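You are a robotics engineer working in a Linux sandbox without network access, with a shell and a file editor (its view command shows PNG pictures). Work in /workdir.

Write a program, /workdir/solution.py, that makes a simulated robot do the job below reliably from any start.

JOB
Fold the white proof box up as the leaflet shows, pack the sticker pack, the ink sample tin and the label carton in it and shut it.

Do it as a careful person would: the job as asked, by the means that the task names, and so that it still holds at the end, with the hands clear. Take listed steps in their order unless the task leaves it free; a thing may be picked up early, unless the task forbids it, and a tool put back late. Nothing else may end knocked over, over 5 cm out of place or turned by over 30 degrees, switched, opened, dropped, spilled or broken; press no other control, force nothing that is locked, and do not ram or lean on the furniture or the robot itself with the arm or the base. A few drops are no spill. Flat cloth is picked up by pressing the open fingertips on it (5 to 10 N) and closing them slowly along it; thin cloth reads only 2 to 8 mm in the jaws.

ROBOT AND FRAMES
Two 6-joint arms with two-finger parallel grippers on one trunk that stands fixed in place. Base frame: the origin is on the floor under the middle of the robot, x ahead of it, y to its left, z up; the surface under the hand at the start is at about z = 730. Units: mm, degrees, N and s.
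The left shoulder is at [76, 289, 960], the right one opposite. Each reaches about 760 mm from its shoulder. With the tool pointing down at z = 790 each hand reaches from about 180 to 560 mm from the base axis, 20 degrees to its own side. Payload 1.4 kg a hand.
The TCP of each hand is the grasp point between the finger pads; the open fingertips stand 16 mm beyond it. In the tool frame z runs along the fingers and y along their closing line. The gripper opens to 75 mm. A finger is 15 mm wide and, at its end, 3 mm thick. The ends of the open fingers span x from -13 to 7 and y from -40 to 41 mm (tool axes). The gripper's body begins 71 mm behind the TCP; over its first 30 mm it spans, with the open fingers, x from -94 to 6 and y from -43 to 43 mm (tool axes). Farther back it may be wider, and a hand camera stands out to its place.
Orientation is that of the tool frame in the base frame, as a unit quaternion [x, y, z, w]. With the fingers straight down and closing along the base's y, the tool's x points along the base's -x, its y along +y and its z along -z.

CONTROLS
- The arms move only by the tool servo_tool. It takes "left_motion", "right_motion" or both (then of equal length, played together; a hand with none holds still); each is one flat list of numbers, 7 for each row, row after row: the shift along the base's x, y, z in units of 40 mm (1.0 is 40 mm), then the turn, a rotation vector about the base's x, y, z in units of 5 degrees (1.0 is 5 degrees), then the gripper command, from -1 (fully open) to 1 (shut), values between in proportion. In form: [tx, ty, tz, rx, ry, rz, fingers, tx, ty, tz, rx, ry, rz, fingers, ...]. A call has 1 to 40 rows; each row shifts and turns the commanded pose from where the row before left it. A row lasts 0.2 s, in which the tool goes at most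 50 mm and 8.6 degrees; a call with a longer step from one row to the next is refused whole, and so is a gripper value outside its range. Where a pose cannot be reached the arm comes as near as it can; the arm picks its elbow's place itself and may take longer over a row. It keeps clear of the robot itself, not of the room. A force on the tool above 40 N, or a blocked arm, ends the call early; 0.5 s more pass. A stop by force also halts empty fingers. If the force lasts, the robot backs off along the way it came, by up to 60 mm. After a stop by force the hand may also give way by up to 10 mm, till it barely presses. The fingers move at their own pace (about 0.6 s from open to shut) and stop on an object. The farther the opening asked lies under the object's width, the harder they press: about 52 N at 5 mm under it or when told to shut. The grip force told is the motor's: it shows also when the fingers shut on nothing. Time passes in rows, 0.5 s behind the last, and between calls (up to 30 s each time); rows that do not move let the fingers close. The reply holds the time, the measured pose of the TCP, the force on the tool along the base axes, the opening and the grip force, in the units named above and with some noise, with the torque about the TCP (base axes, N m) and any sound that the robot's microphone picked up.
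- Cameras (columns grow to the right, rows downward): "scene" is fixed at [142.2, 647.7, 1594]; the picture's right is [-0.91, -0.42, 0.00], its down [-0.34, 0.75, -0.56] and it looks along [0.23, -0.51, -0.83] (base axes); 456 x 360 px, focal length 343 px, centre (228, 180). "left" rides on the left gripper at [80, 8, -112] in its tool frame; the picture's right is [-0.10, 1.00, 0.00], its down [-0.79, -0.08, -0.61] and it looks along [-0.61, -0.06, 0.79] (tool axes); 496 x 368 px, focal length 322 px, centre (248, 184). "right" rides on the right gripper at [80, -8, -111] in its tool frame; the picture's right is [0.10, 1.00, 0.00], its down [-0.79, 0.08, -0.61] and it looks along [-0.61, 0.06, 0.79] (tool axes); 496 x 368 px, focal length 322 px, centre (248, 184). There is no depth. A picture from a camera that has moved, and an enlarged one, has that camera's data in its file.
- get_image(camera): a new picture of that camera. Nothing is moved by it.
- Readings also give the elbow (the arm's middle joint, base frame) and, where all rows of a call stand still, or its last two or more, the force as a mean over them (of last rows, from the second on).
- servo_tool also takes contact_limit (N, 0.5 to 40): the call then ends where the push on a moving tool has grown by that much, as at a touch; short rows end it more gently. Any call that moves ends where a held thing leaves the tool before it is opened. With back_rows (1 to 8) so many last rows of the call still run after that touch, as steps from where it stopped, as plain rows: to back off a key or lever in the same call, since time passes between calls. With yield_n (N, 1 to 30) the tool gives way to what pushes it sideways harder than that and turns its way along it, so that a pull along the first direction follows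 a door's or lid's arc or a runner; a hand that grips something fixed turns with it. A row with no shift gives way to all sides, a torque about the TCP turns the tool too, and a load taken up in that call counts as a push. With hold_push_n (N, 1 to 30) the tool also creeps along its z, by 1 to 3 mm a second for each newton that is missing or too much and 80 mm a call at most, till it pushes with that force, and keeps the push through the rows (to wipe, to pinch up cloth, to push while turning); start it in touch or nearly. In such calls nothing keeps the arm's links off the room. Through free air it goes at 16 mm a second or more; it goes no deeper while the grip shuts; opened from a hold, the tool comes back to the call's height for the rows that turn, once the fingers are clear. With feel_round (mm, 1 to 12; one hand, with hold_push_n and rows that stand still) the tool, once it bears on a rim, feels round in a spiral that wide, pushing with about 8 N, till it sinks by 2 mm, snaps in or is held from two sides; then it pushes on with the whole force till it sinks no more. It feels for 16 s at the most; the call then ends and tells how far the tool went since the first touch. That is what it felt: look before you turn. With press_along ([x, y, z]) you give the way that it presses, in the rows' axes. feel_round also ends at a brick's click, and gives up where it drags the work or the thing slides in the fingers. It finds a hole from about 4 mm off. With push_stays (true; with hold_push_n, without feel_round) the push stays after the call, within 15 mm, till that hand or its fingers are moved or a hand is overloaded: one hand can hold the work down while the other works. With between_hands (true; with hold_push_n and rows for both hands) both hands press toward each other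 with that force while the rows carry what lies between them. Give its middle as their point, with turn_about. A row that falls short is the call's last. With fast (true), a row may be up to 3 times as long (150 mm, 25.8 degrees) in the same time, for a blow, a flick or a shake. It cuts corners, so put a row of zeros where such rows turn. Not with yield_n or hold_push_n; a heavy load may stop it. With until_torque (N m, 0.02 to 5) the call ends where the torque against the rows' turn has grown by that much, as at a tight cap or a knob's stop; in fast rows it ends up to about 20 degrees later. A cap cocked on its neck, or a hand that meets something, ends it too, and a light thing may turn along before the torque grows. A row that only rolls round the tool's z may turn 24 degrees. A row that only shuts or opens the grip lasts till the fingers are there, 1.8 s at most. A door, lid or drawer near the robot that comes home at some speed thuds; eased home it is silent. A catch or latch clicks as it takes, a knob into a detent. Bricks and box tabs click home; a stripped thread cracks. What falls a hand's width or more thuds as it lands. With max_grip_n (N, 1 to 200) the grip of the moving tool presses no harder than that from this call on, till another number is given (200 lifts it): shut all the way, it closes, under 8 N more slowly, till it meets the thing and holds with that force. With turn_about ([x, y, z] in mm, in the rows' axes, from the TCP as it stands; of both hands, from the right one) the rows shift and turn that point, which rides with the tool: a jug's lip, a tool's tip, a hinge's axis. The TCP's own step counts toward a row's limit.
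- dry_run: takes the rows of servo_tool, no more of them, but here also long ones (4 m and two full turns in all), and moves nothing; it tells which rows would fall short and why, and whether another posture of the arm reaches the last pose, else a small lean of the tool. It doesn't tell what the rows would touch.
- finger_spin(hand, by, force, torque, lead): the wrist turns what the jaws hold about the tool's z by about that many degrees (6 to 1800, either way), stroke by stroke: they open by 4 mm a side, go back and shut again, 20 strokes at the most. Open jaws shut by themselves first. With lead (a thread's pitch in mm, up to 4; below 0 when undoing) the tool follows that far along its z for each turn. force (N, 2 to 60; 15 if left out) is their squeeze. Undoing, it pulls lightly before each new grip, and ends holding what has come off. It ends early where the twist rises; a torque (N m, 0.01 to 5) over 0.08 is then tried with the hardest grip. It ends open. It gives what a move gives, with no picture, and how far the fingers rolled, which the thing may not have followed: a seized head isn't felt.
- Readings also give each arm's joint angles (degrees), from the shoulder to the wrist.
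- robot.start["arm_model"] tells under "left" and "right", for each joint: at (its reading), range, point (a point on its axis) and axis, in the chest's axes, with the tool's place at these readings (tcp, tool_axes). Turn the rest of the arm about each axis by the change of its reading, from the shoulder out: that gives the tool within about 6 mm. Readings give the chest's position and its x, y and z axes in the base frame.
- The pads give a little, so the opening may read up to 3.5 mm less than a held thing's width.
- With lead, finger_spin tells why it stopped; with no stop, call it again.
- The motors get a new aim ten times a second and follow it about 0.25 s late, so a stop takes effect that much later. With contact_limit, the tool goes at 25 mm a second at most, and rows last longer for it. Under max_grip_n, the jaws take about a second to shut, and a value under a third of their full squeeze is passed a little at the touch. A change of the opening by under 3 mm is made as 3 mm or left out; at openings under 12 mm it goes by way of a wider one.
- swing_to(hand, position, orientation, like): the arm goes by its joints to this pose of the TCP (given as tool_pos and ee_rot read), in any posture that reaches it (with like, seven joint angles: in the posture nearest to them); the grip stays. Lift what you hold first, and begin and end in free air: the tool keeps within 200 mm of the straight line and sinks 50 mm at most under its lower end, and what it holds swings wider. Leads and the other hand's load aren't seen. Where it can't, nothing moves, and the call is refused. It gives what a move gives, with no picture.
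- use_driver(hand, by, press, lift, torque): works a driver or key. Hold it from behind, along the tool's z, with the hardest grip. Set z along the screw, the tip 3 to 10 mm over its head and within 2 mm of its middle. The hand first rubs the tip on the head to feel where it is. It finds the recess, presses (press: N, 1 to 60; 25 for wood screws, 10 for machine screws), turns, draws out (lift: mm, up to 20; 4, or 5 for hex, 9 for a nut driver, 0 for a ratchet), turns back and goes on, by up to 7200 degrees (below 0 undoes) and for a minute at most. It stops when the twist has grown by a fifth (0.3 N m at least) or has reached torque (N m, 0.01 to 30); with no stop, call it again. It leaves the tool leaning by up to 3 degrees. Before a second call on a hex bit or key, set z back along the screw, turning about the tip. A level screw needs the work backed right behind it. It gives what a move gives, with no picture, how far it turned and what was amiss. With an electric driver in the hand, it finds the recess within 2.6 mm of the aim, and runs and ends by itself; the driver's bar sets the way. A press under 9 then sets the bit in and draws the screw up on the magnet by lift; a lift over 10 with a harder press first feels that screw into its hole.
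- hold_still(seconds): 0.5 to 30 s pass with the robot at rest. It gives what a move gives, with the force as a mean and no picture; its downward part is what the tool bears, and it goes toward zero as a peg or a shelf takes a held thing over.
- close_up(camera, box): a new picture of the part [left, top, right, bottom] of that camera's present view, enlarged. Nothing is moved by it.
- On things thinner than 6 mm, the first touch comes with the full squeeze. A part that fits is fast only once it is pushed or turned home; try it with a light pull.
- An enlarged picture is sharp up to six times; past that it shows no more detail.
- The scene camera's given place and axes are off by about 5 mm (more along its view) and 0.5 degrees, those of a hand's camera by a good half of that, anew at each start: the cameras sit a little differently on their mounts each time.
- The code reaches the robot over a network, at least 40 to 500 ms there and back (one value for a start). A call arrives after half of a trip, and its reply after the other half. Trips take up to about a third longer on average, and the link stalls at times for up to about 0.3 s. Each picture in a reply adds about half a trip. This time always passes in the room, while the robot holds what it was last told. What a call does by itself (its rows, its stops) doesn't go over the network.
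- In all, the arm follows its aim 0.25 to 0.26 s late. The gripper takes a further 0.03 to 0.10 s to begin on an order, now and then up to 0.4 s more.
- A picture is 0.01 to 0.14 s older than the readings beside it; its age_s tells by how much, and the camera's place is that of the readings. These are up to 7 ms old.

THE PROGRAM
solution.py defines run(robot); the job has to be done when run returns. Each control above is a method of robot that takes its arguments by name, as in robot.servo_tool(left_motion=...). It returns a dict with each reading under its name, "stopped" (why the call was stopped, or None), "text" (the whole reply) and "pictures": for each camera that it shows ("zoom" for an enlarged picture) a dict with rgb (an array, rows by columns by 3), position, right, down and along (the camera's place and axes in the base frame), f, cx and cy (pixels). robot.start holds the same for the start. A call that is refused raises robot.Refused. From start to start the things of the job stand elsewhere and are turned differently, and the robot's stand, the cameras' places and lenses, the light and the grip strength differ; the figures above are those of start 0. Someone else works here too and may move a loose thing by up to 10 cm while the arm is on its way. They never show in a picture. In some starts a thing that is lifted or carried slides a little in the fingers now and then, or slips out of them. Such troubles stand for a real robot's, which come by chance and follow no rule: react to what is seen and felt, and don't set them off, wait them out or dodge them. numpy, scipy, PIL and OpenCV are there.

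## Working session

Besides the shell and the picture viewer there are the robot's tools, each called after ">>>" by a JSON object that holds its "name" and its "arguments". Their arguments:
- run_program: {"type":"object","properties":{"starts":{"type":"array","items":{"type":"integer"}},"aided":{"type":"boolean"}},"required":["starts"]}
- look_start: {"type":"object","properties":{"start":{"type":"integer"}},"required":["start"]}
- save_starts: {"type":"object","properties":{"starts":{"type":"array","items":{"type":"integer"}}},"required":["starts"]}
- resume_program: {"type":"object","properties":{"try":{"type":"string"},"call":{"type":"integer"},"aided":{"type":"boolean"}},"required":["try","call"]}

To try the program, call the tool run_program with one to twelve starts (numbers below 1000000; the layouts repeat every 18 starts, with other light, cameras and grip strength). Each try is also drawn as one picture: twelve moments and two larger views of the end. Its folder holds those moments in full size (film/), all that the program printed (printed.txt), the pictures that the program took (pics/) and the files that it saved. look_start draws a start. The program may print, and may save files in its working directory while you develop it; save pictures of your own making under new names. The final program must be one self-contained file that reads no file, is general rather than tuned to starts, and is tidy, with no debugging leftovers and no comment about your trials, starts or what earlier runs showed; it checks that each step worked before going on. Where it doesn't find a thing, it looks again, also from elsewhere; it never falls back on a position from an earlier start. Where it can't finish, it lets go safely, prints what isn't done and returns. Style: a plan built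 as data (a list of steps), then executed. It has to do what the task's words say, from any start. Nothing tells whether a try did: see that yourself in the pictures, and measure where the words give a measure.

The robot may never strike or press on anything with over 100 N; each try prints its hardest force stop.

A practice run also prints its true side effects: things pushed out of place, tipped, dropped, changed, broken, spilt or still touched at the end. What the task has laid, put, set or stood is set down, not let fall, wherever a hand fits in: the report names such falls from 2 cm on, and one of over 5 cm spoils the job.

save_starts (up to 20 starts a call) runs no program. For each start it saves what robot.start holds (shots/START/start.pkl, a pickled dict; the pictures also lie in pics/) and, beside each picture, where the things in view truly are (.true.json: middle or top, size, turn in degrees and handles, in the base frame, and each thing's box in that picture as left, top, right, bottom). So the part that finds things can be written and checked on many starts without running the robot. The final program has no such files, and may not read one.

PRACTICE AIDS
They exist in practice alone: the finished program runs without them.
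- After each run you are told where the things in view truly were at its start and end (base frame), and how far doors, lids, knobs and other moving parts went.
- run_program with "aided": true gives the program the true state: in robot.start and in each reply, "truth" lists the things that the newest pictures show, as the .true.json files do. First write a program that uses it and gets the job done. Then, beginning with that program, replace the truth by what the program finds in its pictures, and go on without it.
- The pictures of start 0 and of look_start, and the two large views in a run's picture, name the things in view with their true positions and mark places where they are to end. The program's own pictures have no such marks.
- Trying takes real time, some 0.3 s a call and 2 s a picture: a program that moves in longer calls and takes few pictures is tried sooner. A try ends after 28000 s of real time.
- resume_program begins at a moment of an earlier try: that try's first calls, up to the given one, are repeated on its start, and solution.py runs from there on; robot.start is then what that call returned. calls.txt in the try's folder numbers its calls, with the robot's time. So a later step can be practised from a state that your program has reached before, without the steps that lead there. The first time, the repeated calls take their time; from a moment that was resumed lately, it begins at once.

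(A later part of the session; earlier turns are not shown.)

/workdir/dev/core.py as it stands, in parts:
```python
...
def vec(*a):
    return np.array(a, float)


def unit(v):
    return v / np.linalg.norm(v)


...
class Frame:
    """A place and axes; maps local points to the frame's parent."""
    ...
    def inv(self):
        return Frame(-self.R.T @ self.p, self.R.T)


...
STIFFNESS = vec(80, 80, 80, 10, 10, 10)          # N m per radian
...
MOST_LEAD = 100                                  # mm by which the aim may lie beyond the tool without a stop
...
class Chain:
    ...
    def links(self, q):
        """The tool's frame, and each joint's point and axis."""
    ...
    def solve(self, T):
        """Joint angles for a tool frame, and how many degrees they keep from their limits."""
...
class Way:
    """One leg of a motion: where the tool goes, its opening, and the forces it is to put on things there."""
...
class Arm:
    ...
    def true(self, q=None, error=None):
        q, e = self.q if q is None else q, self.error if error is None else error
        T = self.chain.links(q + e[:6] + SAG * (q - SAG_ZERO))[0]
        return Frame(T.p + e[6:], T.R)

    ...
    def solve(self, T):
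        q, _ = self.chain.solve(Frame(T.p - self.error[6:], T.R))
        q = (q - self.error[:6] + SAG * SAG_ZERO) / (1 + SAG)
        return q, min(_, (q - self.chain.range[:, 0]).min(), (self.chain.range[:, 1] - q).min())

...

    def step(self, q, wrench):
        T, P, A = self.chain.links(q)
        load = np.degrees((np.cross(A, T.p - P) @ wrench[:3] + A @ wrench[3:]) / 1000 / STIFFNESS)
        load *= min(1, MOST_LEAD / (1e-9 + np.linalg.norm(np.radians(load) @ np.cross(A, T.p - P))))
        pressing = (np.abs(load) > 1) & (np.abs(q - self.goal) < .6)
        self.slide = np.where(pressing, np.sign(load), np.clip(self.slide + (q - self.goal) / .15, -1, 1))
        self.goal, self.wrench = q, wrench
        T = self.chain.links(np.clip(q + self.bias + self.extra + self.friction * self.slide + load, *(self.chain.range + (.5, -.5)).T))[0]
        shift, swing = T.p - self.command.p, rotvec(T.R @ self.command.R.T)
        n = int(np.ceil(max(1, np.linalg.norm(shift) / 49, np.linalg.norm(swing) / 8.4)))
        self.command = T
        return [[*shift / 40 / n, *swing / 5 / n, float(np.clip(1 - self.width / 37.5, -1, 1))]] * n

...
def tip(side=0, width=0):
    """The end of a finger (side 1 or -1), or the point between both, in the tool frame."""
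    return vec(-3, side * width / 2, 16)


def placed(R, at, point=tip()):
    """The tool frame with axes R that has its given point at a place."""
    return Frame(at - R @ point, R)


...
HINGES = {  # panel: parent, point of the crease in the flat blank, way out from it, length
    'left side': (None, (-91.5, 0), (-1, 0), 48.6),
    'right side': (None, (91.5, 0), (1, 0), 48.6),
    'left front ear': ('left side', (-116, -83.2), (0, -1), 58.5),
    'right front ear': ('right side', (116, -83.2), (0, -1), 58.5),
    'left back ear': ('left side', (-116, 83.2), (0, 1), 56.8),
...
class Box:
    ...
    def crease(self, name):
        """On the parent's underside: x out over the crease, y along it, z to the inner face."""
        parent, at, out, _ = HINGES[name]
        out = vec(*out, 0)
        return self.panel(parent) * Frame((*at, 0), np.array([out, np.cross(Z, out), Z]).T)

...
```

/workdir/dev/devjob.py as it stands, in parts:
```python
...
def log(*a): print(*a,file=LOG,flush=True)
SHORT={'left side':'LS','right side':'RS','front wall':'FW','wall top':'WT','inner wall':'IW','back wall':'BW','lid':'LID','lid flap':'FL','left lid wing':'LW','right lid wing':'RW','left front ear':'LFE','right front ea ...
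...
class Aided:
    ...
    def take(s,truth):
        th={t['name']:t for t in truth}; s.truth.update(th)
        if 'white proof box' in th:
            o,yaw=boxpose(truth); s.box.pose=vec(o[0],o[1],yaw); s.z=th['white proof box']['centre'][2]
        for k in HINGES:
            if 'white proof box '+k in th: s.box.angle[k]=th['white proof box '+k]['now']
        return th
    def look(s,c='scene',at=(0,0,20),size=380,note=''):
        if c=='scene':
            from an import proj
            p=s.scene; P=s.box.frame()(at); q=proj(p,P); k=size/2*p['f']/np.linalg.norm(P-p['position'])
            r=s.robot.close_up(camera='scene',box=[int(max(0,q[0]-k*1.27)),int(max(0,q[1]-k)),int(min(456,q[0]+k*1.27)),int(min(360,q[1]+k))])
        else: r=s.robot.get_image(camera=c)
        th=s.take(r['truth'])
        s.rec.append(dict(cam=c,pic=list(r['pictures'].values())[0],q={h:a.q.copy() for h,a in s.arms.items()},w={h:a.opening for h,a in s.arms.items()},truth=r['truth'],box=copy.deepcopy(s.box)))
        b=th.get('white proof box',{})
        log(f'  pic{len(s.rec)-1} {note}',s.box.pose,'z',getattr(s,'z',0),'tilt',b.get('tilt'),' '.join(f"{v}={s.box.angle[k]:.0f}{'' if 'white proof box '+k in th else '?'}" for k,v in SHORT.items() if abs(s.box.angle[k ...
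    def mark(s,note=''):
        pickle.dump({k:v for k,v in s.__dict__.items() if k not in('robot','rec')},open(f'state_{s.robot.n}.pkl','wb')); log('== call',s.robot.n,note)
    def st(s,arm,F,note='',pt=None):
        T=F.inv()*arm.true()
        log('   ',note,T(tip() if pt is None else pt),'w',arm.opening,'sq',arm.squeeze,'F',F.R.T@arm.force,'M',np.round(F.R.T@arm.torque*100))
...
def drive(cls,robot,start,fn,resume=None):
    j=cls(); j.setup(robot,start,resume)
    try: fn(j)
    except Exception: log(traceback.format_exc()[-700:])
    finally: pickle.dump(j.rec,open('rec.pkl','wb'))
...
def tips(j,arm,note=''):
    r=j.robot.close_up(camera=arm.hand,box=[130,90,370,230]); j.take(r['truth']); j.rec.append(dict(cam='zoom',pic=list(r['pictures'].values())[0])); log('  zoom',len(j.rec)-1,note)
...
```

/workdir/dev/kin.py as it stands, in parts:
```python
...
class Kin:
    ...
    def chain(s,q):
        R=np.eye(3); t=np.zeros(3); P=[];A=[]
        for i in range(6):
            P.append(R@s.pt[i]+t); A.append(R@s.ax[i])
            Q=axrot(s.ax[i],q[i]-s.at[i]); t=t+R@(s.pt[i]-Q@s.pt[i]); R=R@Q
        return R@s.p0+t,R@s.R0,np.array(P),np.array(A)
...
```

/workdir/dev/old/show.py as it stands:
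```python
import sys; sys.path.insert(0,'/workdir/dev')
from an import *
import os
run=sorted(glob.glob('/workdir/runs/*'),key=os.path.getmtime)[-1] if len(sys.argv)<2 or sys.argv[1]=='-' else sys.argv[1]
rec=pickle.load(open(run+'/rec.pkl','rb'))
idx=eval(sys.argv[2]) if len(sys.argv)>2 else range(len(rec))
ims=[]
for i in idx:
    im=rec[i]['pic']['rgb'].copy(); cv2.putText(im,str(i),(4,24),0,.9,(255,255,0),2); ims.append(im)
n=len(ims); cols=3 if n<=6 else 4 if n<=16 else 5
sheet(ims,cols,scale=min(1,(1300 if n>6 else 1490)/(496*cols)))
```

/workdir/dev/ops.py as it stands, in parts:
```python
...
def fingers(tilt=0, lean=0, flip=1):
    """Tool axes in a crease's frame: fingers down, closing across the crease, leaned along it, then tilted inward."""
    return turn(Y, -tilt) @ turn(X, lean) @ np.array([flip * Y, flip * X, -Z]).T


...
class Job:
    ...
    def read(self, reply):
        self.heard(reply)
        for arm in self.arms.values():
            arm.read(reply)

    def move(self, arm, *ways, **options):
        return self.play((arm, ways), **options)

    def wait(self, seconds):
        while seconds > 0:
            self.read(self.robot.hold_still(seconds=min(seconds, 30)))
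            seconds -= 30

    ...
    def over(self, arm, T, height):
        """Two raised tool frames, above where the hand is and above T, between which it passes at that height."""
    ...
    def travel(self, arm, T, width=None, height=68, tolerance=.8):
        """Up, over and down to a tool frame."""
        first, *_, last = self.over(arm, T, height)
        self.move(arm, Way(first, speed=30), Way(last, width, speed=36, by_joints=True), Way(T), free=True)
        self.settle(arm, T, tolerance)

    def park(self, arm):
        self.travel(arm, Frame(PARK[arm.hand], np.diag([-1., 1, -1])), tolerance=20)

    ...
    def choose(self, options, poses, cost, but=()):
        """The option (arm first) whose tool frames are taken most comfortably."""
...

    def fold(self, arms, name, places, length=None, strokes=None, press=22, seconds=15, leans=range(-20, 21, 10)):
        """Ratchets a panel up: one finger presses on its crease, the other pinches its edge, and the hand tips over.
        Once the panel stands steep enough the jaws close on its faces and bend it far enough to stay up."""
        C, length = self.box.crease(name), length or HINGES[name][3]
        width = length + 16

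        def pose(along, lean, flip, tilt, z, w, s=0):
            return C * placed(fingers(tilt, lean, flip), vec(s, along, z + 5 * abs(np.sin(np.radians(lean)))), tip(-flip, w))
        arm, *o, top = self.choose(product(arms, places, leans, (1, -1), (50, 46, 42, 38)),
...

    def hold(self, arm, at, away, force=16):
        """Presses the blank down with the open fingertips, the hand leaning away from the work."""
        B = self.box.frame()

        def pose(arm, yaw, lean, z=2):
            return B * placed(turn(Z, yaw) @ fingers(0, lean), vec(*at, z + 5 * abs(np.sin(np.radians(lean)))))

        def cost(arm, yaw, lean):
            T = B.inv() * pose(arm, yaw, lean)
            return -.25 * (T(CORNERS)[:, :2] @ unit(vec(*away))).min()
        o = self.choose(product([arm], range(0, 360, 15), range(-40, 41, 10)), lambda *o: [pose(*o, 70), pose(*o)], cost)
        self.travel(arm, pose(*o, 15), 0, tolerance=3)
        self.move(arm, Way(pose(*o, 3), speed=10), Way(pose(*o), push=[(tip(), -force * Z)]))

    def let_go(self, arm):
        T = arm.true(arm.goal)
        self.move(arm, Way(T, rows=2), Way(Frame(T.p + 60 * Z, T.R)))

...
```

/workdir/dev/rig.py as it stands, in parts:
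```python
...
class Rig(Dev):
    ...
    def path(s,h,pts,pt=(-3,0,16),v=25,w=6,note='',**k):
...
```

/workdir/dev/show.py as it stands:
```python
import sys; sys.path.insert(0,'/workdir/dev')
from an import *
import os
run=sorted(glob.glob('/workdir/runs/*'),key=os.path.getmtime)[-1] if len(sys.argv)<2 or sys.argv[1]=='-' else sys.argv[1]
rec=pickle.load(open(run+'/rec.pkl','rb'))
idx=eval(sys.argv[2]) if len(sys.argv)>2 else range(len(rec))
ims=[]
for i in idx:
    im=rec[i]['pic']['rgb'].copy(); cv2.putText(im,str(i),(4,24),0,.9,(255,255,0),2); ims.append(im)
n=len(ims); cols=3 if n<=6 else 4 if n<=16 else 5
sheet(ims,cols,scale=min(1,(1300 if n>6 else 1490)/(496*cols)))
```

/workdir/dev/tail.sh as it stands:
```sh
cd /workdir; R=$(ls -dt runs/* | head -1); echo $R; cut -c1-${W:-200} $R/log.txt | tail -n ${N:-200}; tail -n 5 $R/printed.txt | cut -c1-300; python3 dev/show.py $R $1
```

```bash
cd /workdir; python3 - <<'E'
s=open('dev/core.py').read()
s=s.replace("""        T, P, A = self.chain.links(q)
        load = np.degrees((np.cross(A, T.p - P) @ wrench[:3] + A @ wrench[3:]) / 1000 / STIFFNESS)
        load *= min(1, MOST_LEAD / (1e-9 + np.linalg.norm(np.radians(load) @ np.cross(A, T.p - P))))
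""","""        load, lead = self.load(q, wrench)
        load *= min(1, MOST_LEAD / (1e-9 + lead))
""")
s=s.replace("    def step(self, q, wrench):",'''    def load(self, q, wrench):
        """How far each joint's aim has to lie ahead for a force and torque, and how far the tool's aim then does."""
        T, P, A = self.chain.links(q)
        load = (np.cross(A, T.p - P) @ wrench[:3] + A @ wrench[3:]) / 1000 / STIFFNESS
        return np.degrees(load), np.linalg.norm(load @ np.cross(A, T.p - P))

    def step(self, q, wrench):''')
open('dev/core.py','w').write(s)
s=open('dev/ops.py').read()
a=s.index("    def fold(");b=s.index("    def hold(")
s=s[:a]+'''    def fold(self, arm, name, places, strokes=None, seconds=10):
        """Ratchets a panel up: one finger presses on its crease, the other pinches its edge, and the hand tips over.
        Once the panel stands steep enough the jaws close on its faces and bend it far enough to stay up."""
        C, length = self.box.crease(name), HINGES[name][3]
        width, out = length + 16, C.R[:, 0]

        def pose(along, flip, tilt, z, w, s=0):
            return C * placed(fingers(tilt, 0, flip), vec(s, along, z), tip(-flip, w))

        def cost(arm, along, flip, top):
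            lead = arm.load(arm.solve(pose(along, flip, 30, 3, length))[0], vec(0, 0, -20, 0, 0, 0))[1]
            return .02 * abs(along) + .1 * lead - 1.1 * top
        _, *o, top = self.choose(product([arm], places, (1, -1), (52, 48, 44, 40)),
                                 lambda a, c, f, top: [pose(c, f, *p) for p in ((-3, 30, width, -9), (-3, 3, width), (top, 3, length), (top, 3, 3), (0, 60, 30))], cost)
        flip = o[1]

        def way(tilt, w, ask, down, s=0, edge=0., pull=0, **k):
            """The inner finger presses at the crease; the outer one presses down too, or lifts."""
            return Way(pose(*o, tilt, 2, w, s), ask, [(tip(-flip, w), -(down + max(edge, 0)) * Z - pull * out), (tip(flip, w), edge * Z)], **k)
        level, inside, held = -np.degrees(3 / width), 7, 0
        self.travel(arm, pose(*o, level, 18 + length * np.sin(np.radians(self.box.angle[name])), width, -8), width, tolerance=2)
        self.move(arm, Way(pose(*o, level, 3, width, -8), speed=10), way(level, width, width, 14, -8, -6))
        for stroke in range(7):
            pinch = way(level, length + inside, length - 14, 16, -inside, -6, 3, rows=3)
            self.move(arm, pinch, pinch, max_grip_n=14)
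            w = arm.opening
            self.st(arm, C, f'pinch', tip(-flip, w))
            if w < length - 10:
                self.move(arm, *[way(level, v, v - 3, 16, rows=1) for v in np.arange(w, 0, -5)], way(level, 3, 0, 16, rows=2), max_grip_n=24)
                self.st(arm, C, f'shut', tip(-flip, arm.opening))
                self.move(arm, *[way(t, 3, 0, 6, twist=-(.3 + .02 * t) * C.R[:, 1], rows=3) for t in np.linspace(0, top, 6)], max_grip_n=36)
                self.st(arm, C, f'rolled {np.degrees(np.arcsin(arm.true().R[:, 2] @ C.R[:, 0])):.0f}')
                self.wait(seconds)
                self.look(arm.hand, note='top')
                self.move(arm, way(-4, 3, 0, 3, speed=30), Way(pose(*o, -4, 5, 3)), Way(pose(*o, -4, 8, 3), 26, rows=3), Way(pose(*o, -2, 66, 3, 4)))
                break
            inside = max(0, w - length)
            self.move(arm, *[way(t, w - inside * f, length - 14, d, inside * (f - 1), e, p, rows=2) for t, f, d, e, p in ((3, 1, 18, 2, 4), (9, .9, 17, 3, 4), (18, .8, 16, 4, 3))])
            self.st(arm, C, f'mid', tip(-flip, arm.opening))
            self.move(arm, *[way(t, w - inside * f, length - 14, d, inside * (f - 1), e, p, rows=2) for t, f, d, e, p in ((27, .5, 15, 4, 2), (top / 2 + 13.5, .2, 14, 4, 1), (top, 0, 13, 4, 0))], max_grip_n=12)
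            held += arm.squeeze > 3
            self.st(arm, C, f'top', tip(-flip, arm.opening))
            if arm.squeeze > 3:
                self.wait(3)
            self.look(arm.hand, note='top')
            inside = 0 if arm.squeeze > 3 else 7
            self.move(arm, way(top, length + 6, length + 6, 10, rows=2), way(level, width - 6, width - 6 + inside, 10, -inside, speed=22), max_grip_n=40)
            if held == strokes:
                self.move(arm, Way(pose(*o, 0, 5, width), width), Way(pose(*o, 0, 60, width)))
                break
        self.look(arm.hand, note='done')

'''+s[b:]
open('dev/ops.py','w').write(s)
s=open('dev/devjob.py').read()
s=s.replace("""' '.join(f"{v}={s.box.angle[k]:.0f}{'' if 'white proof box '+k in th else '?'}" for k,v in SHORT.items() if abs(s.box.angle[k])>.5))""","""' '.join(f"{v}={s.box.angle[k]:.0f}" for k,v in SHORT.items() if abs(s.box.angle[k]-old[k])>.7))""")
s=s.replace("        th=s.take(r['truth'])\n        s.rec","        old=dict(s.box.angle); th=s.take(r['truth'])\n        s.rec")
open('dev/devjob.py','w').write(s)
E
cat > solution.py <<'E'
import sys
sys.path.insert(0,'/workdir/dev')
from devjob import *
def run(robot): drive(J,robot,13,go,('052_start13',271))
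def go(j):
    L,R=j.arms['left'],j.arms['right']
    j.hold(R,(0,-10),(0,-20),force=18); j.look('left'); j.mark()
    j.fold(L,'left lid wing',(-20,0,20)); j.mark()
    j.fold(L,'right lid wing',(-20,0,20)); j.let_go(R); j.park(R); j.park(L); j.look(at=(0,100,0),size=450); j.mark()
E
python3 dev/mock.py 13 | grep -v dry
```

```text
   choose 12 right (180, -40)
== call 275 
why (20, 1, 40) ik,room,trunk,other [14.6  0.1 34.  40.9] [3 3 1 2]
why (20, -1, 52) ik,room,trunk,other [-0.2 11.7 26.5 48.6] [1 3 1 2]
why (20, -1, 48) ik,room,trunk,other [-0.2 17.9 26.5 48.4] [1 3 1 2]
why (20, -1, 44) ik,room,trunk,other [-0.2 24.8 26.5 48.3] [1 3 1 2]
why (20, -1, 40) ik,room,trunk,other [-0.2 31.3 26.5 48.4] [1 3 1 2]
why (20, 1, 48) ik,room,trunk,other [ 3.8 -0.3 31.5 41.2] [3 3 3 2]
1, -1), (52, 48, 44, 40)),
  File "/workdir/dev/devjob.py", line 81, in choose
  File "/workdir/dev/ops.py", line 145, in choose
core.Trouble: out of reach
```

>>> {"name": "resume_program", "arguments": {"try": "052_start13", "call": 271, "aided": true}}

```text
start 13: the program ran to its end; ended at 568 s after 7 calls; force stops 0; side effects: proof box is still touched; picture: runs/053_start13/film.png
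truly, at the start (base frame, mm): white proof box middle [362.0, 59.0, 731.0], turned -11.0 degrees; sticker pack middle [306.0, -268.0, 749.0], turned -82.0 degrees; white proof box inside top [362.0, 61.0, 733.0], turned -11.0 degrees; ink sample tin middle [394.0, -265.0, 753.0], turned -85.0 degrees; label carton middle [483.0, -249.0, 752.0], turned -89.0 degrees; white proof box left side middle [247.0, 81.0, 731.0], turned to 0.0 degrees (shut 90.0, open 0.0); proofs board middle [398.0, -260.0, 737.0], turned -85.0 degrees; white proof box left front ear middle [226.0, -29.0, 731.0], turned to -0.0 degrees (shut 90.0, open 0.0); white proof box front wall middle [340.0, -51.0, 731.0], turned to -0.0 degrees (shut 90.0, open 0.0); white proof box inner wall middle [330.0, -106.0, 731.0], turned to -0.0 degrees (shut 90.0, open 0.0); white proof box wall top middle [335.0, -79.0, 731.0], turned to -0.0 degrees (shut 90.0, open 0.0); white proof box left back ear middle [269.0, 190.0, 731.0], turned to 0.0 degrees (shut 90.0, open 0.0); white proof box back wall middle [383.0, 169.0, 731.0], turned to -0.0 degrees (shut 90.0, open 0.0); white proof box right side middle [476.0, 37.0, 731.0], turned to 0.0 degrees (shut 90.0, open 0.0); white proof box right front ear middle [455.0, -74.0, 731.0], turned to -0.0 degrees (shut 90.0, open 0.0); white proof box right back ear middle [497.0, 146.0, 731.0], turned to 0.0 degrees (shut 90.0, open 0.0)
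truly, at the end (base frame, mm): white proof box middle [373.0, 184.0, 731.0], turned -8.0 degrees; sticker pack middle [306.0, -268.0, 749.0], turned -82.0 degrees; ink sample tin middle [394.0, -265.0, 753.0], turned -85.0 degrees; label carton middle [483.0, -249.0, 752.0], turned -89.0 degrees; white proof box front wall middle [360.0, 98.0, 757.0], turned to 89.4 degrees (shut 90.0, open 0.0); white proof box wall top middle [361.0, 101.0, 782.0], turned to 89.9 degrees (shut 90.0, open 0.0); white proof box lid flap middle [416.0, 484.0, 752.0], turned to 81.3 degrees (shut 90.0, open 0.0); white proof box left side middle [282.0, 197.0, 757.0], turned to 89.4 degrees (shut 90.0, open 0.0); white proof box right side middle [464.0, 171.0, 757.0], turned to 89.4 degrees (shut 90.0, open 0.0); white proof box left back ear middle [322.0, 279.0, 757.0], turned to 83.5 degrees (shut 90.0, open 0.0); white proof box right back ear middle [449.0, 261.0, 757.0], turned to 81.0 degrees (shut 90.0, open 0.0); white proof box lid middle [404.0, 400.0, 732.0], turned to -0.2 degrees (shut 90.0, open 0.0); white proof box back wall middle [389.0, 295.0, 732.0], turned to 0.2 degrees (shut 90.0, open 0.0); white proof box left lid wing middle [299.0, 418.0, 732.0], turned to 1.3 degrees (shut 90.0, open 0.0); white proof box right lid wing middle [510.0, 388.0, 732.0], turned to 0.3 degrees (shut 90.0, open 0.0); box leaflet middle [733.0, 126.0, 863.0], turned -105.0 degrees
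truly, parts that move: white proof box left side turns from 90 (shut) to 0 (open) degrees: 0 at the start, 0 to 89.4 on the way, 89.4 at the end; white proof box left front ear turns from 90 (shut) to 0 (open) degrees: -0 at the start, -0 to 89.9 on the way, 89.6 at the end; white proof box front wall turns from 90 (shut) to 0 (open) degrees: -0 at the start, -0 to 90.5 on the way, 89.4 at the end; white proof box inner wall turns from 90 (shut) to 0 (open) degrees: -0 at the start, -0 to 89.3 on the way, 89.3 at the end; white proof box wall top turns from 90 (shut) to 0 (open) degrees: -0 at the start, -0 to 91.5 on the way, 89.9 at the end; white proof box left back ear turns from 90 (shut) to 0 (open) degrees: 0 at the start, 0 to 83.6 on the way, 83.5 at the end; white proof box back wall turns from 90 (shut) to 0 (open) degrees: -0 at the start, -0.1 to 0.2 on the way, 0.2 at the end; white proof box right side turns from 90 (shut) to 0 (open) degrees: 0 at the start, 0 to 89.4 on the way, 89.4 at the end
```

```bash
cd /workdir; W=150 sh dev/tail.sh | grep -v -e zoom -e "dry every"
```

```text
runs/053_start13
   choose 12 right (180, -40)
  pic0  [373.  184.2  -8.2] z 731.0 tilt 0 
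== call 278 
why (20, 1, 40) ik,room,trunk,other [14.6  0.1 34.  41.3] [3 3 1 2]
why (20, -1, 52) ik,room,trunk,other [-0.2 11.7 26.5 48.8] [1 3 1 2]
why (20, -1, 48) ik,room,trunk,other [-0.2 17.9 26.5 48.5] [1 3 1 2]
why (20, -1, 44) ik,room,trunk,other [-0.2 24.8 26.5 48.5] [1 3 1 2]
why (20, -1, 40) ik,room,trunk,other [-0.2 31.3 26.5 48.6] [1 3 1 2]
why (20, 1, 48) ik,room,trunk,other [ 3.7 -0.3 31.5 41.6] [3 3 3 2]
1, -1), (52, 48, 44, 40)),
                 ~~~~~~~~~~~^^^^^^^^^^^^^^^^^^^^^^^^^^^^^^^^^^^^^^^^^^^^^^^^^^^
                             lambda a, c, f, top: [pose(c, f, *p) for p in ((-3, 30, width, -9), (-3, 3, width), (top, 3, length), (top, 3, 3), (0, 60
                             ^^^^^^^^^^^^^^^^^^^^^^^^^^^^^^^^^^^^^^^^^^^^^^^^^^^^^^^^^^^^^^^^^^^^^^^^^^^^^^^^^^^^^^^^^^^^^^^^^^^^^^^^^^^^^^^^^^^^^^^^^
  File "/workdir/dev/devjob.py", line 81, in choose
    try: return _choose(j,options,poses,cost,but)
                ~~~~~~~^^^^^^^^^^^^^^^^^^^^^^^^^^
  File "/workdir/dev/ops.py", line 145, in choose
    raise Trouble('out of reach')
core.Trouble: out of reach
```

```bash
cd /workdir; cat > solution.py <<'E'
import sys
sys.path.insert(0,'/workdir/dev')
from devjob import *
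def run(robot): drive(J,robot,13,go,('053_start13',278))
def shift(j,R,d):
    T=R.true(R.goal); T1=Frame(T.p+d,T.R); j.move(R,Way(T1,push=[(tip(),-18*Z+9*unit(d))],speed=8),Way(T1,push=[(tip(),-18*Z)],rows=2)); j.look('left')
    if not hasattr(j.robot.r,'Refused'): j.box.pose[:2]+=d[:2]
def go(j):
    L,R=j.arms['left'],j.arms['right']
    shift(j,R,vec(30,0,0))
    j.fold(L,'left lid wing',(-20,0,20)); j.mark()
    shift(j,R,vec(-50,0,0))
    j.fold(L,'right lid wing',(-20,0,20)); j.let_go(R); j.park(R); j.park(L); j.look(at=(0,100,0),size=450); j.mark()
E
python3 dev/mock.py 13 | grep -v dry
```

```text
   choose 1.3 left (20, -1, 48)
== call 319 
   choose 11.7 left (-20, 1, 52)
== call 364 
```

>>> {"name": "resume_program", "arguments": {"try": "053_start13", "call": 278, "aided": true}}

```text
start 13: the program ran to its end; ended at 689 s after 64 calls; force stops 0; side effects: none; picture: runs/054_start13/film.png
truly, at the start (base frame, mm): white proof box middle [362.0, 59.0, 731.0], turned -11.0 degrees; sticker pack middle [306.0, -268.0, 749.0], turned -82.0 degrees; white proof box inside top [362.0, 61.0, 733.0], turned -11.0 degrees; ink sample tin middle [394.0, -265.0, 753.0], turned -85.0 degrees; label carton middle [483.0, -249.0, 752.0], turned -89.0 degrees; white proof box left side middle [247.0, 81.0, 731.0], turned to 0.0 degrees (shut 90.0, open 0.0); proofs board middle [398.0, -260.0, 737.0], turned -85.0 degrees; white proof box left front ear middle [226.0, -29.0, 731.0], turned to -0.0 degrees (shut 90.0, open 0.0); white proof box front wall middle [340.0, -51.0, 731.0], turned to -0.0 degrees (shut 90.0, open 0.0); white proof box inner wall middle [330.0, -106.0, 731.0], turned to -0.0 degrees (shut 90.0,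 open 0.0); white proof box wall top middle [335.0, -79.0, 731.0], turned to -0.0 degrees (shut 90.0, open 0.0); white proof box left back ear middle [269.0, 190.0, 731.0], turned to 0.0 degrees (shut 90.0, open 0.0); white proof box back wall middle [383.0, 169.0, 731.0], turned to -0.0 degrees (shut 90.0, open 0.0); white proof box right side middle [476.0, 37.0, 731.0], turned to 0.0 degrees (shut 90.0, open 0.0); white proof box right front ear middle [455.0, -74.0, 731.0], turned to -0.0 degrees (shut 90.0, open 0.0); white proof box right back ear middle [497.0, 146.0, 731.0], turned to 0.0 degrees (shut 90.0, open 0.0)
truly, at the end (base frame, mm): white proof box middle [361.0, 184.0, 732.0], turned -9.0 degrees; sticker pack middle [306.0, -268.0, 749.0], turned -82.0 degrees; white proof box inside top [361.0, 185.0, 733.0], turned -9.0 degrees; ink sample tin middle [394.0, -265.0, 753.0], turned -85.0 degrees; label carton middle [483.0, -249.0, 752.0], turned -89.0 degrees; white proof box left lid wing middle [291.0, 420.0, 732.0], turned to 0.1 degrees (shut 90.0, open 0.0); white proof box lid flap middle [409.0, 483.0, 752.0], turned to 81.1 degrees (shut 90.0, open 0.0); white proof box lid middle [396.0, 399.0, 731.0], turned to 0.0 degrees (shut 90.0, open 0.0); white proof box left back ear middle [311.0, 279.0, 757.0], turned to 83.5 degrees (shut 90.0, open 0.0); white proof box back wall middle [378.0, 294.0, 732.0], turned to -0.0 degrees (shut 90.0, open 0.0); proofs board middle [398.0, -260.0, 737.0], turned -85.0 degrees; white proof box right lid wing middle [501.0, 385.0, 732.0], turned to 0.1 degrees (shut 90.0, open 0.0); white proof box right back ear middle [438.0, 260.0, 757.0], turned to 80.9 degrees (shut 90.0, open 0.0); white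 proof box left side middle [270.0, 199.0, 757.0], turned to 89.3 degrees (shut 90.0, open 0.0); white proof box right side middle [451.0, 169.0, 757.0], turned to 89.4 degrees (shut 90.0, open 0.0)
truly, parts that move: white proof box left side turns from 90 (shut) to 0 (open) degrees: 0 at the start, 0 to 89.4 on the way, 89.3 at the end; white proof box left front ear turns from 90 (shut) to 0 (open) degrees: -0 at the start, -0 to -0 on the way, -0 at the end; white proof box front wall turns from 90 (shut) to 0 (open) degrees: -0 at the start, -0 to 89.4 on the way, 89.4 at the end; white proof box inner wall turns from 90 (shut) to 0 (open) degrees: -0 at the start, -0 to -0 on the way, -0 at the end; white proof box wall top turns from 90 (shut) to 0 (open) degrees: -0 at the start, -0 to 89.9 on the way, 89.8 at the end; white proof box left back ear turns from 90 (shut) to 0 (open) degrees: 0 at the start, 0 to 83.5 on the way, 83.5 at the end; white proof box back wall turns from 90 (shut) to 0 (open) degrees: -0 at the start, -0.1 to 0.2 on the way, -0 at the end; white proof box right side turns from 90 (shut) to 0 (open) degrees: 0 at the start, 0 to 89.4 on the way, 89.4 at the end
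```

```bash
cd /workdir; W=150 sh dev/tail.sh | grep -v -e zoom -e "dry every"
```

```text
runs/054_start13
  pic0  [392.1 184.2  -7.1] z 731.0 tilt 0 
   choose 2.6 left (20, -1, 48)
    pinch [14.9 40.4  0.4] w 27.8 sq 2.5 F [ 0.4 -2.1 10.9] M [-14.   3.   2.]
    shut [21.4 40.3  0.6] w 0.0 sq 40.2 F [ 0.2 -0.2  9.8] M [-6.  8. -2.]
    rolled 50 [ 2.9 26.6  9.8] w 0.0 sq 40.6 F [2.6 0.7 0.5] M [5. 4. 0.]
  pic1 top [391.9 184.2  -6.8] z 731.0 tilt 0 LW=-0
  pic2 done [391.9 184.2  -6.8] z 731.0 tilt 0 
== call 293 
  pic3  [359.9 182.6  -9.5] z 731.0 tilt 0 
   choose 11.7 left (-20, 1, 52)
    pinch [-15.7 -20.7  -4.6] w 45.4 sq 14.9 F [ 7.6  0.2 18.3] M [11. 45.  6.]
    mid [-10.1 -20.6  -1.4] w 26.6 sq 0.1 F [5.3 2.2 6.3] M [10.  8. -1.]
    top [-15.3 -23.   -8.6] w 26.2 sq 0.1 F [1.9 0.1 8.9] M [ 9. -6.  0.]
  pic4 top [360.2 182.4  -8.9] z 731.0 tilt 0 
    pinch [-14.  -23.5  -5. ] w 45.1 sq 14.1 F [ 6.1  1.1 20. ] M [ 1. 34.  9.]
    mid [-10.3 -22.1  -1.6] w 27.8 sq 0.1 F [5.  0.4 5.7] M [10.  8. -2.]
    top [-13.6 -23.2  -8.1] w 27.5 sq 0.0 F [ 2.3 -0.1  9.1] M [16. -2.  2.]
  pic5 top [360.8 182.9  -9.5] z 731.0 tilt 0 
    pinch [-14.8 -23.9  -4.8] w 45.8 sq 14.8 F [ 5.9  2.  18.8] M [ 2. 42.  9.]
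    mid [ -9.1 -24.5  -1.8] w 26.9 sq 0.0 F [3.6 0.5 5.3] M [ 5. -2. -1.]
    top [-14.  -24.4  -8.7] w 26.6 sq 0.1 F [2.7 0.8 8.9] M [ 9. -1. -4.]
  pic6 top [360.  182.8  -9.2] z 731.0 tilt 0 
    pinch [-13.9 -25.   -4.8] w 43.8 sq 12.2 F [ 5.7  0.  19.8] M [ 1. 38.  8.]
    mid [-10.8 -24.7  -1.7] w 26.6 sq 0.0 F [4.  0.1 6.8] M [ 8.  2. -1.]
    top [-11.7 -24.3  -7.9] w 26.6 sq 0.2 F [ 0.4 -0.2 10.6] M [10.  2.  4.]
  pic7 top [359.8 182.9  -9.5] z 731.0 tilt 0 
    pinch [-12.3 -24.8  -4.2] w 44.2 sq 10.3 F [ 6.2  0.9 18.3] M [ 6. 43. 11.]
    mid [ -9.4 -24.3  -1.6] w 28.2 sq 0.0 F [4.8 0.7 6.1] M [4. 9. 3.]
    top [-13.1 -25.7  -9.1] w 28.2 sq 0.1 F [ 1.9 -1.1  9.6] M [7. 0. 0.]
  pic8 top [361.  184.   -9.8] z 731.0 tilt 0 
    pinch [-12.7 -25.6  -4.3] w 45.1 sq 14.1 F [ 6.7  1.2 18.7] M [ 1. 41.  8.]
    mid [ -9.1 -25.6  -2. ] w 26.2 sq 0.1 F [ 2.3 -0.   5.2] M [ 6. -7. -6.]
    top [-13.2 -26.7  -8.7] w 26.2 sq 0.0 F [2.7 0.6 8.1] M [ 4. -2.  2.]
  pic9 top [360.8 183.9  -9.5] z 731.0 tilt 0 
    pinch [-12.7 -26.4  -4.3] w 44.2 sq 11.8 F [ 5.6  0.2 19.3] M [ 4. 39.  9.]
    mid [-10.6 -26.7  -1.6] w 32.6 sq 0.0 F [5.6 0.9 4.7] M [0. 4. 1.]
    top [-12.4 -27.1  -8. ] w 27.5 sq 0.0 F [0.2 0.2 9.3] M [ 5. -0. -1.]
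  pic10 top [361.  183.8  -9.2] z 731.0 tilt 0 
  pic11 done [361.  183.8  -9.2] z 731.0 tilt 0 
  pic12  [360.7 183.8  -9.2] z 732.0 tilt 0 
== call 342 
```

```bash
cd /workdir; cat > solution.py <<'E'
import sys
sys.path.insert(0,'/workdir/dev')
from devjob import *
def run(robot): drive(J,robot,13,go,('054_start13',293))
def dbg(j,arm,C,note,pt):
    qc=arm.chain.solve(arm.command)[0]; T=C.inv()*arm.true()
    log(f'{note:8s}',T(pt),'tilt %.1f'%np.degrees(np.arcsin(T.R[0,2])),'w',arm.opening,'sq',arm.squeeze,'F',C.R.T@arm.force,'M',np.round(C.R.T@arm.torque*100),'lead',qc-arm.q,'goal-q',arm.goal-arm.q)
def test(j,arm,name,along,flip,tilts):
    C,length=j.box.crease(name),41.2; width=length+16; out=C.R[:,0]
    def pose(tilt,z,w,s=0): return C*placed(fingers(tilt,0,flip),vec(s,along,z),tip(-flip,w))
    def way(tilt,w,ask,down,s=0,edge=0.,pull=0,**k):
        return Way(pose(tilt,2,w,s),ask,[(tip(-flip,w),-(down+max(edge,0))*Z-pull*out),(tip(flip,w),edge*Z)],**k)
    level=-3; D=lambda n: dbg(j,arm,C,n,tip(-flip,arm.opening))
    j.travel(arm,pose(level,18,width,-8),width,tolerance=2); D('above')
    j.move(arm,Way(pose(level,3,width,-8),speed=10)); D('down'); j.tips(arm)
    j.move(arm,way(level,width,width,4,-8,-2)); D('6N')
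    j.move(arm,way(level,width,width,14,-8,-6)); D('20N'); j.tips(arm)
    p=way(level,length+7,length-14,16,-7,-6,3,rows=3); j.move(arm,p,p,max_grip_n=14); D('pinch'); j.tips(arm)
    w=arm.opening
    for t in tilts:
        j.move(arm,way(t,w,length-14,18,-6,3,3,rows=2)); D(f't{t}'); j.tips(arm); log('      ',name,j.box.angle[name],j.box.pose)
    j.move(arm,Way(pose(0,5,width),width),Way(pose(0,60,width)))
def go(j):
    L,R=j.arms['left'],j.arms['right']
    test(j,L,'left lid wing',20,-1,[])
    test(j,L,'right lid wing',-20,1,[-1,3,8,14,20])
E
python3 dev/mock.py 13 | grep -c .
```

```text
26
```

>>> {"name": "resume_program", "arguments": {"try": "054_start13", "call": 293, "aided": true}}

```text
start 13: the program ran to its end; ended at 634 s after 33 calls; force stops 0; side effects: proof box is still touched; picture: runs/055_start13/film.png
truly, at the start (base frame, mm): white proof box middle [362.0, 59.0, 731.0], turned -11.0 degrees; sticker pack middle [306.0, -268.0, 749.0], turned -82.0 degrees; white proof box inside top [362.0, 61.0, 733.0], turned -11.0 degrees; ink sample tin middle [394.0, -265.0, 753.0], turned -85.0 degrees; label carton middle [483.0, -249.0, 752.0], turned -89.0 degrees; white proof box left side middle [247.0, 81.0, 731.0], turned to 0.0 degrees (shut 90.0, open 0.0); proofs board middle [398.0, -260.0, 737.0], turned -85.0 degrees; white proof box left front ear middle [226.0, -29.0, 731.0], turned to -0.0 degrees (shut 90.0, open 0.0); white proof box front wall middle [340.0, -51.0, 731.0], turned to -0.0 degrees (shut 90.0, open 0.0); white proof box inner wall middle [330.0, -106.0, 731.0], turned to -0.0 degrees (shut 90.0, open 0.0); white proof box wall top middle [335.0, -79.0, 731.0], turned to -0.0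 degrees (shut 90.0, open 0.0); white proof box left back ear middle [269.0, 190.0, 731.0], turned to 0.0 degrees (shut 90.0, open 0.0); white proof box back wall middle [383.0, 169.0, 731.0], turned to -0.0 degrees (shut 90.0, open 0.0); white proof box right side middle [476.0, 37.0, 731.0], turned to 0.0 degrees (shut 90.0, open 0.0); white proof box right front ear middle [455.0, -74.0, 731.0], turned to -0.0 degrees (shut 90.0, open 0.0); white proof box right back ear middle [497.0, 146.0, 731.0], turned to 0.0 degrees (shut 90.0, open 0.0)
truly, at the end (base frame, mm): white proof box middle [392.0, 185.0, 731.0], turned -6.0 degrees; sticker pack middle [306.0, -268.0, 749.0], turned -82.0 degrees; white proof box inside top [392.0, 186.0, 733.0], turned -6.0 degrees; ink sample tin middle [394.0, -265.0, 753.0], turned -85.0 degrees; label carton middle [483.0, -249.0, 752.0], turned -89.0 degrees; white proof box front wall middle [383.0, 98.0, 757.0], turned to 89.4 degrees (shut 90.0, open 0.0); white proof box wall top middle [383.0, 101.0, 782.0], turned to 89.9 degrees (shut 90.0, open 0.0); white proof box right lid wing middle [521.0, 394.0, 732.0], turned to 0.0 degrees (shut 90.0, open 0.0); white proof box right side middle [483.0, 175.0, 757.0], turned to 89.4 degrees (shut 90.0, open 0.0); white proof box left side middle [300.0, 194.0, 757.0], turned to 89.4 degrees (shut 90.0, open 0.0); white proof box right back ear middle [465.0, 265.0, 757.0], turned to 80.9 degrees (shut 90.0, open 0.0); white proof box left back ear middle [337.0, 277.0, 757.0], turned to 83.5 degrees (shut 90.0, open 0.0); white proof box back wall middle [404.0, 296.0, 731.0], turned to -0.0 degrees (shut 90.0, open 0.0); white proof box lid middle [415.0, 402.0, 731.0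], turned to 0.0 degrees (shut 90.0, open 0.0); white proof box left lid wing middle [309.0, 416.0, 732.0], turned to 0.1 degrees (shut 90.0, open 0.0); box leaflet middle [733.0, 126.0, 863.0], turned -105.0 degrees
truly, parts that move: white proof box left side turns from 90 (shut) to 0 (open) degrees: 0 at the start, 0 to 89.4 on the way, 89.4 at the end; white proof box left front ear turns from 90 (shut) to 0 (open) degrees: -0 at the start, -0 to -0 on the way, -0 at the end; white proof box front wall turns from 90 (shut) to 0 (open) degrees: -0 at the start, -0 to 89.4 on the way, 89.4 at the end; white proof box inner wall turns from 90 (shut) to 0 (open) degrees: -0 at the start, -0 to -0 on the way, -0 at the end; white proof box wall top turns from 90 (shut) to 0 (open) degrees: -0 at the start, -0 to 89.9 on the way, 89.9 at the end; white proof box left back ear turns from 90 (shut) to 0 (open) degrees: 0 at the start, 0 to 83.5 on the way, 83.5 at the end; white proof box back wall turns from 90 (shut) to 0 (open) degrees: -0 at the start, -0 to 0.2 on the way, -0 at the end; white proof box right side turns from 90 (shut) to 0 (open) degrees: 0 at the start, 0 to 89.4 on the way, 89.4 at the end
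```

```bash
cd /workdir; W=210 sh dev/tail.sh | grep -v -e zoom -e "dry every" | sed 's/  */ /g'
```

```text
runs/055_start13
above [-9.1 20.8 18.9] tilt -3.0 w 57.0 sq 0.0 F [3.1 2. 0.5] M [-0. 1. 0.] lead [ 1.3 7.6 -0.2 -4.1 8.7 3.4] goal-q [0. 0. 0. 0. 0. 0.]
down [-4.3 22.6 2.2] tilt -2.9 w 57.0 sq 0.1 F [-0. -1.3 2.1] M [ 4. -5. 0.] lead [ 1.1 7.9 -0.3 -3.5 8.7 3.1] goal-q [-0.1 0.4 -0.9 0.4 0.1 -0.3]
6N [ 1.9 25.3 -0.3] tilt -1.5 w 57.0 sq 0.1 F [-3.3 -1.3 3.3] M [ 2. -10. -1.] lead [ 1.2 9. 0.5 -0.6 7.8 3.4] goal-q [-0. 0.3 -0.9 -1.2 0.2 -0.1]
20N [ 6.5 27.4 -2.6] tilt -0.8 w 56.6 sq 0.1 F [-2.7 -1.5 11.1] M [ -4. -25. -5.] lead [ 1.3 11.5 1.8 2.9 4.7 4. ] goal-q [ 0.1 0.1 -1.3 -1.4 0.3 0.2]
pinch [ 5.7 27.3 -1.4] tilt -1.9 w 42.6 sq 9.2 F [ 0. -0.4 16.4] M [-11. 16. -2.] lead [ 1.8 11.6 1.2 0. 3.8 3.5] goal-q [ 0.2 0.3 -1.3 -0.7 1. 0.5]
above [-19.4 -21.9 6.9] tilt -4.9 w 57.6 sq 0.0 F [0.1 0.2 1.5] M [-1. 1. -4.] lead [ 0.3 6.4 -3. 3. 7.3 2.5] goal-q [0. 0. 0. 0. 0. 0.]
down [ 2.6 -17.7 -0.4] tilt -0.6 w 57.6 sq 0.4 F [-5.4 -1.8 1.7] M [ 2. 1. -3.] lead [ 0.4 6.2 -3.7 2.5 7.3 2.5] goal-q [ 0.1 -0.3 0. 2.8 0.2 0. ]
6N [ 2.9 -18.3 -1.4] tilt -0.5 w 57.3 sq 0.1 F [-0.7 -0.7 8.2] M [ 5. 25. 6.] lead [ 0.4 8.1 -2.6 2.2 6.1 2.4] goal-q [ 0.1 -0.3 0.1 2.7 0.4 0. ]
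20N [ 0. -18.7 -5.1] tilt -0.7 w 57.3 sq 0.1 F [ 3. -0.7 21.7] M [-1. 68. 3.] lead [ 0.4 12.6 -0.7 2.4 2.7 2.3] goal-q [ 0.1 -0.2 -1.1 3.7 0.3 -0.1]
pinch [ -3.5 -19.2 -5.9] tilt -3.3 w 33.6 sq 14.5 F [ 1.9 -0.3 20.5] M [ 4. 23. -1.] lead [ 0.1 13.2 0.1 7.3 2.4 2.8] goal-q [ 0.1 -0.4 -1.3 1.5 -0.3 -0.2]
t-1 [ 0.8 -18.6 -2.4] tilt 0.7 w 28.2 sq 0.0 F [ 3.1 0.4 11.5] M [13. 19. -1.] lead [ 0.2 9.5 -0.4 5.9 3.6 2.7] goal-q [ 0.1 0.1 -1.3 2.9 0.2 -0.4]
 right lid wing 0.0 [392.1 185.1 -6.6]
t3 [ 0.6 -18.7 -2.4] tilt 4.5 w 28.2 sq 0.1 F [ 4.5 -0.2 11.8] M [11. 19. 3.] lead [0.2 9.1 0.3 7.3 4.1 3.1] goal-q [ 0.2 -0.3 -0.7 2.5 0.3 -0.8]
 right lid wing 0.0 [392.1 185.1 -6.6]
t8 [ 0.2 -19.2 -2.6] tilt 9.5 w 27.8 sq 0.1 F [5.2 0.7 9.4] M [ 6. 16. 0.] lead [0.2 8.7 0.1 9.3 4.8 3.3] goal-q [ 0.2 -0.4 -0.9 2.7 0.4 -0.9]
 right lid wing 0.0 [392.1 185.1 -6.6]
t14 [ -0.5 -19.2 -2.3] tilt 15.2 w 27.8 sq 0.1 F [6.6 1.7 4.7] M [5. 6. 4.] lead [ 0.2 7.8 0. 10.6 5.6 3.4] goal-q [ 0.2 -0.6 -0.7 2.5 0.3 -1. ]
 right lid wing 0.0 [392.1 185.1 -6.6]
t20 [ -6. -20.6 -2.7] tilt 20.0 w 27.8 sq 0.1 F [5.4 0.3 6.8] M [8. 5. 3.] lead [ 0.4 7.3 -0.1 10.2 6.5 3.5] goal-q [ 0.3 -0.6 -0.6 1.1 0.6 -1. ]
 right lid wing 0.0 [392.2 185.1 -6.3]
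```

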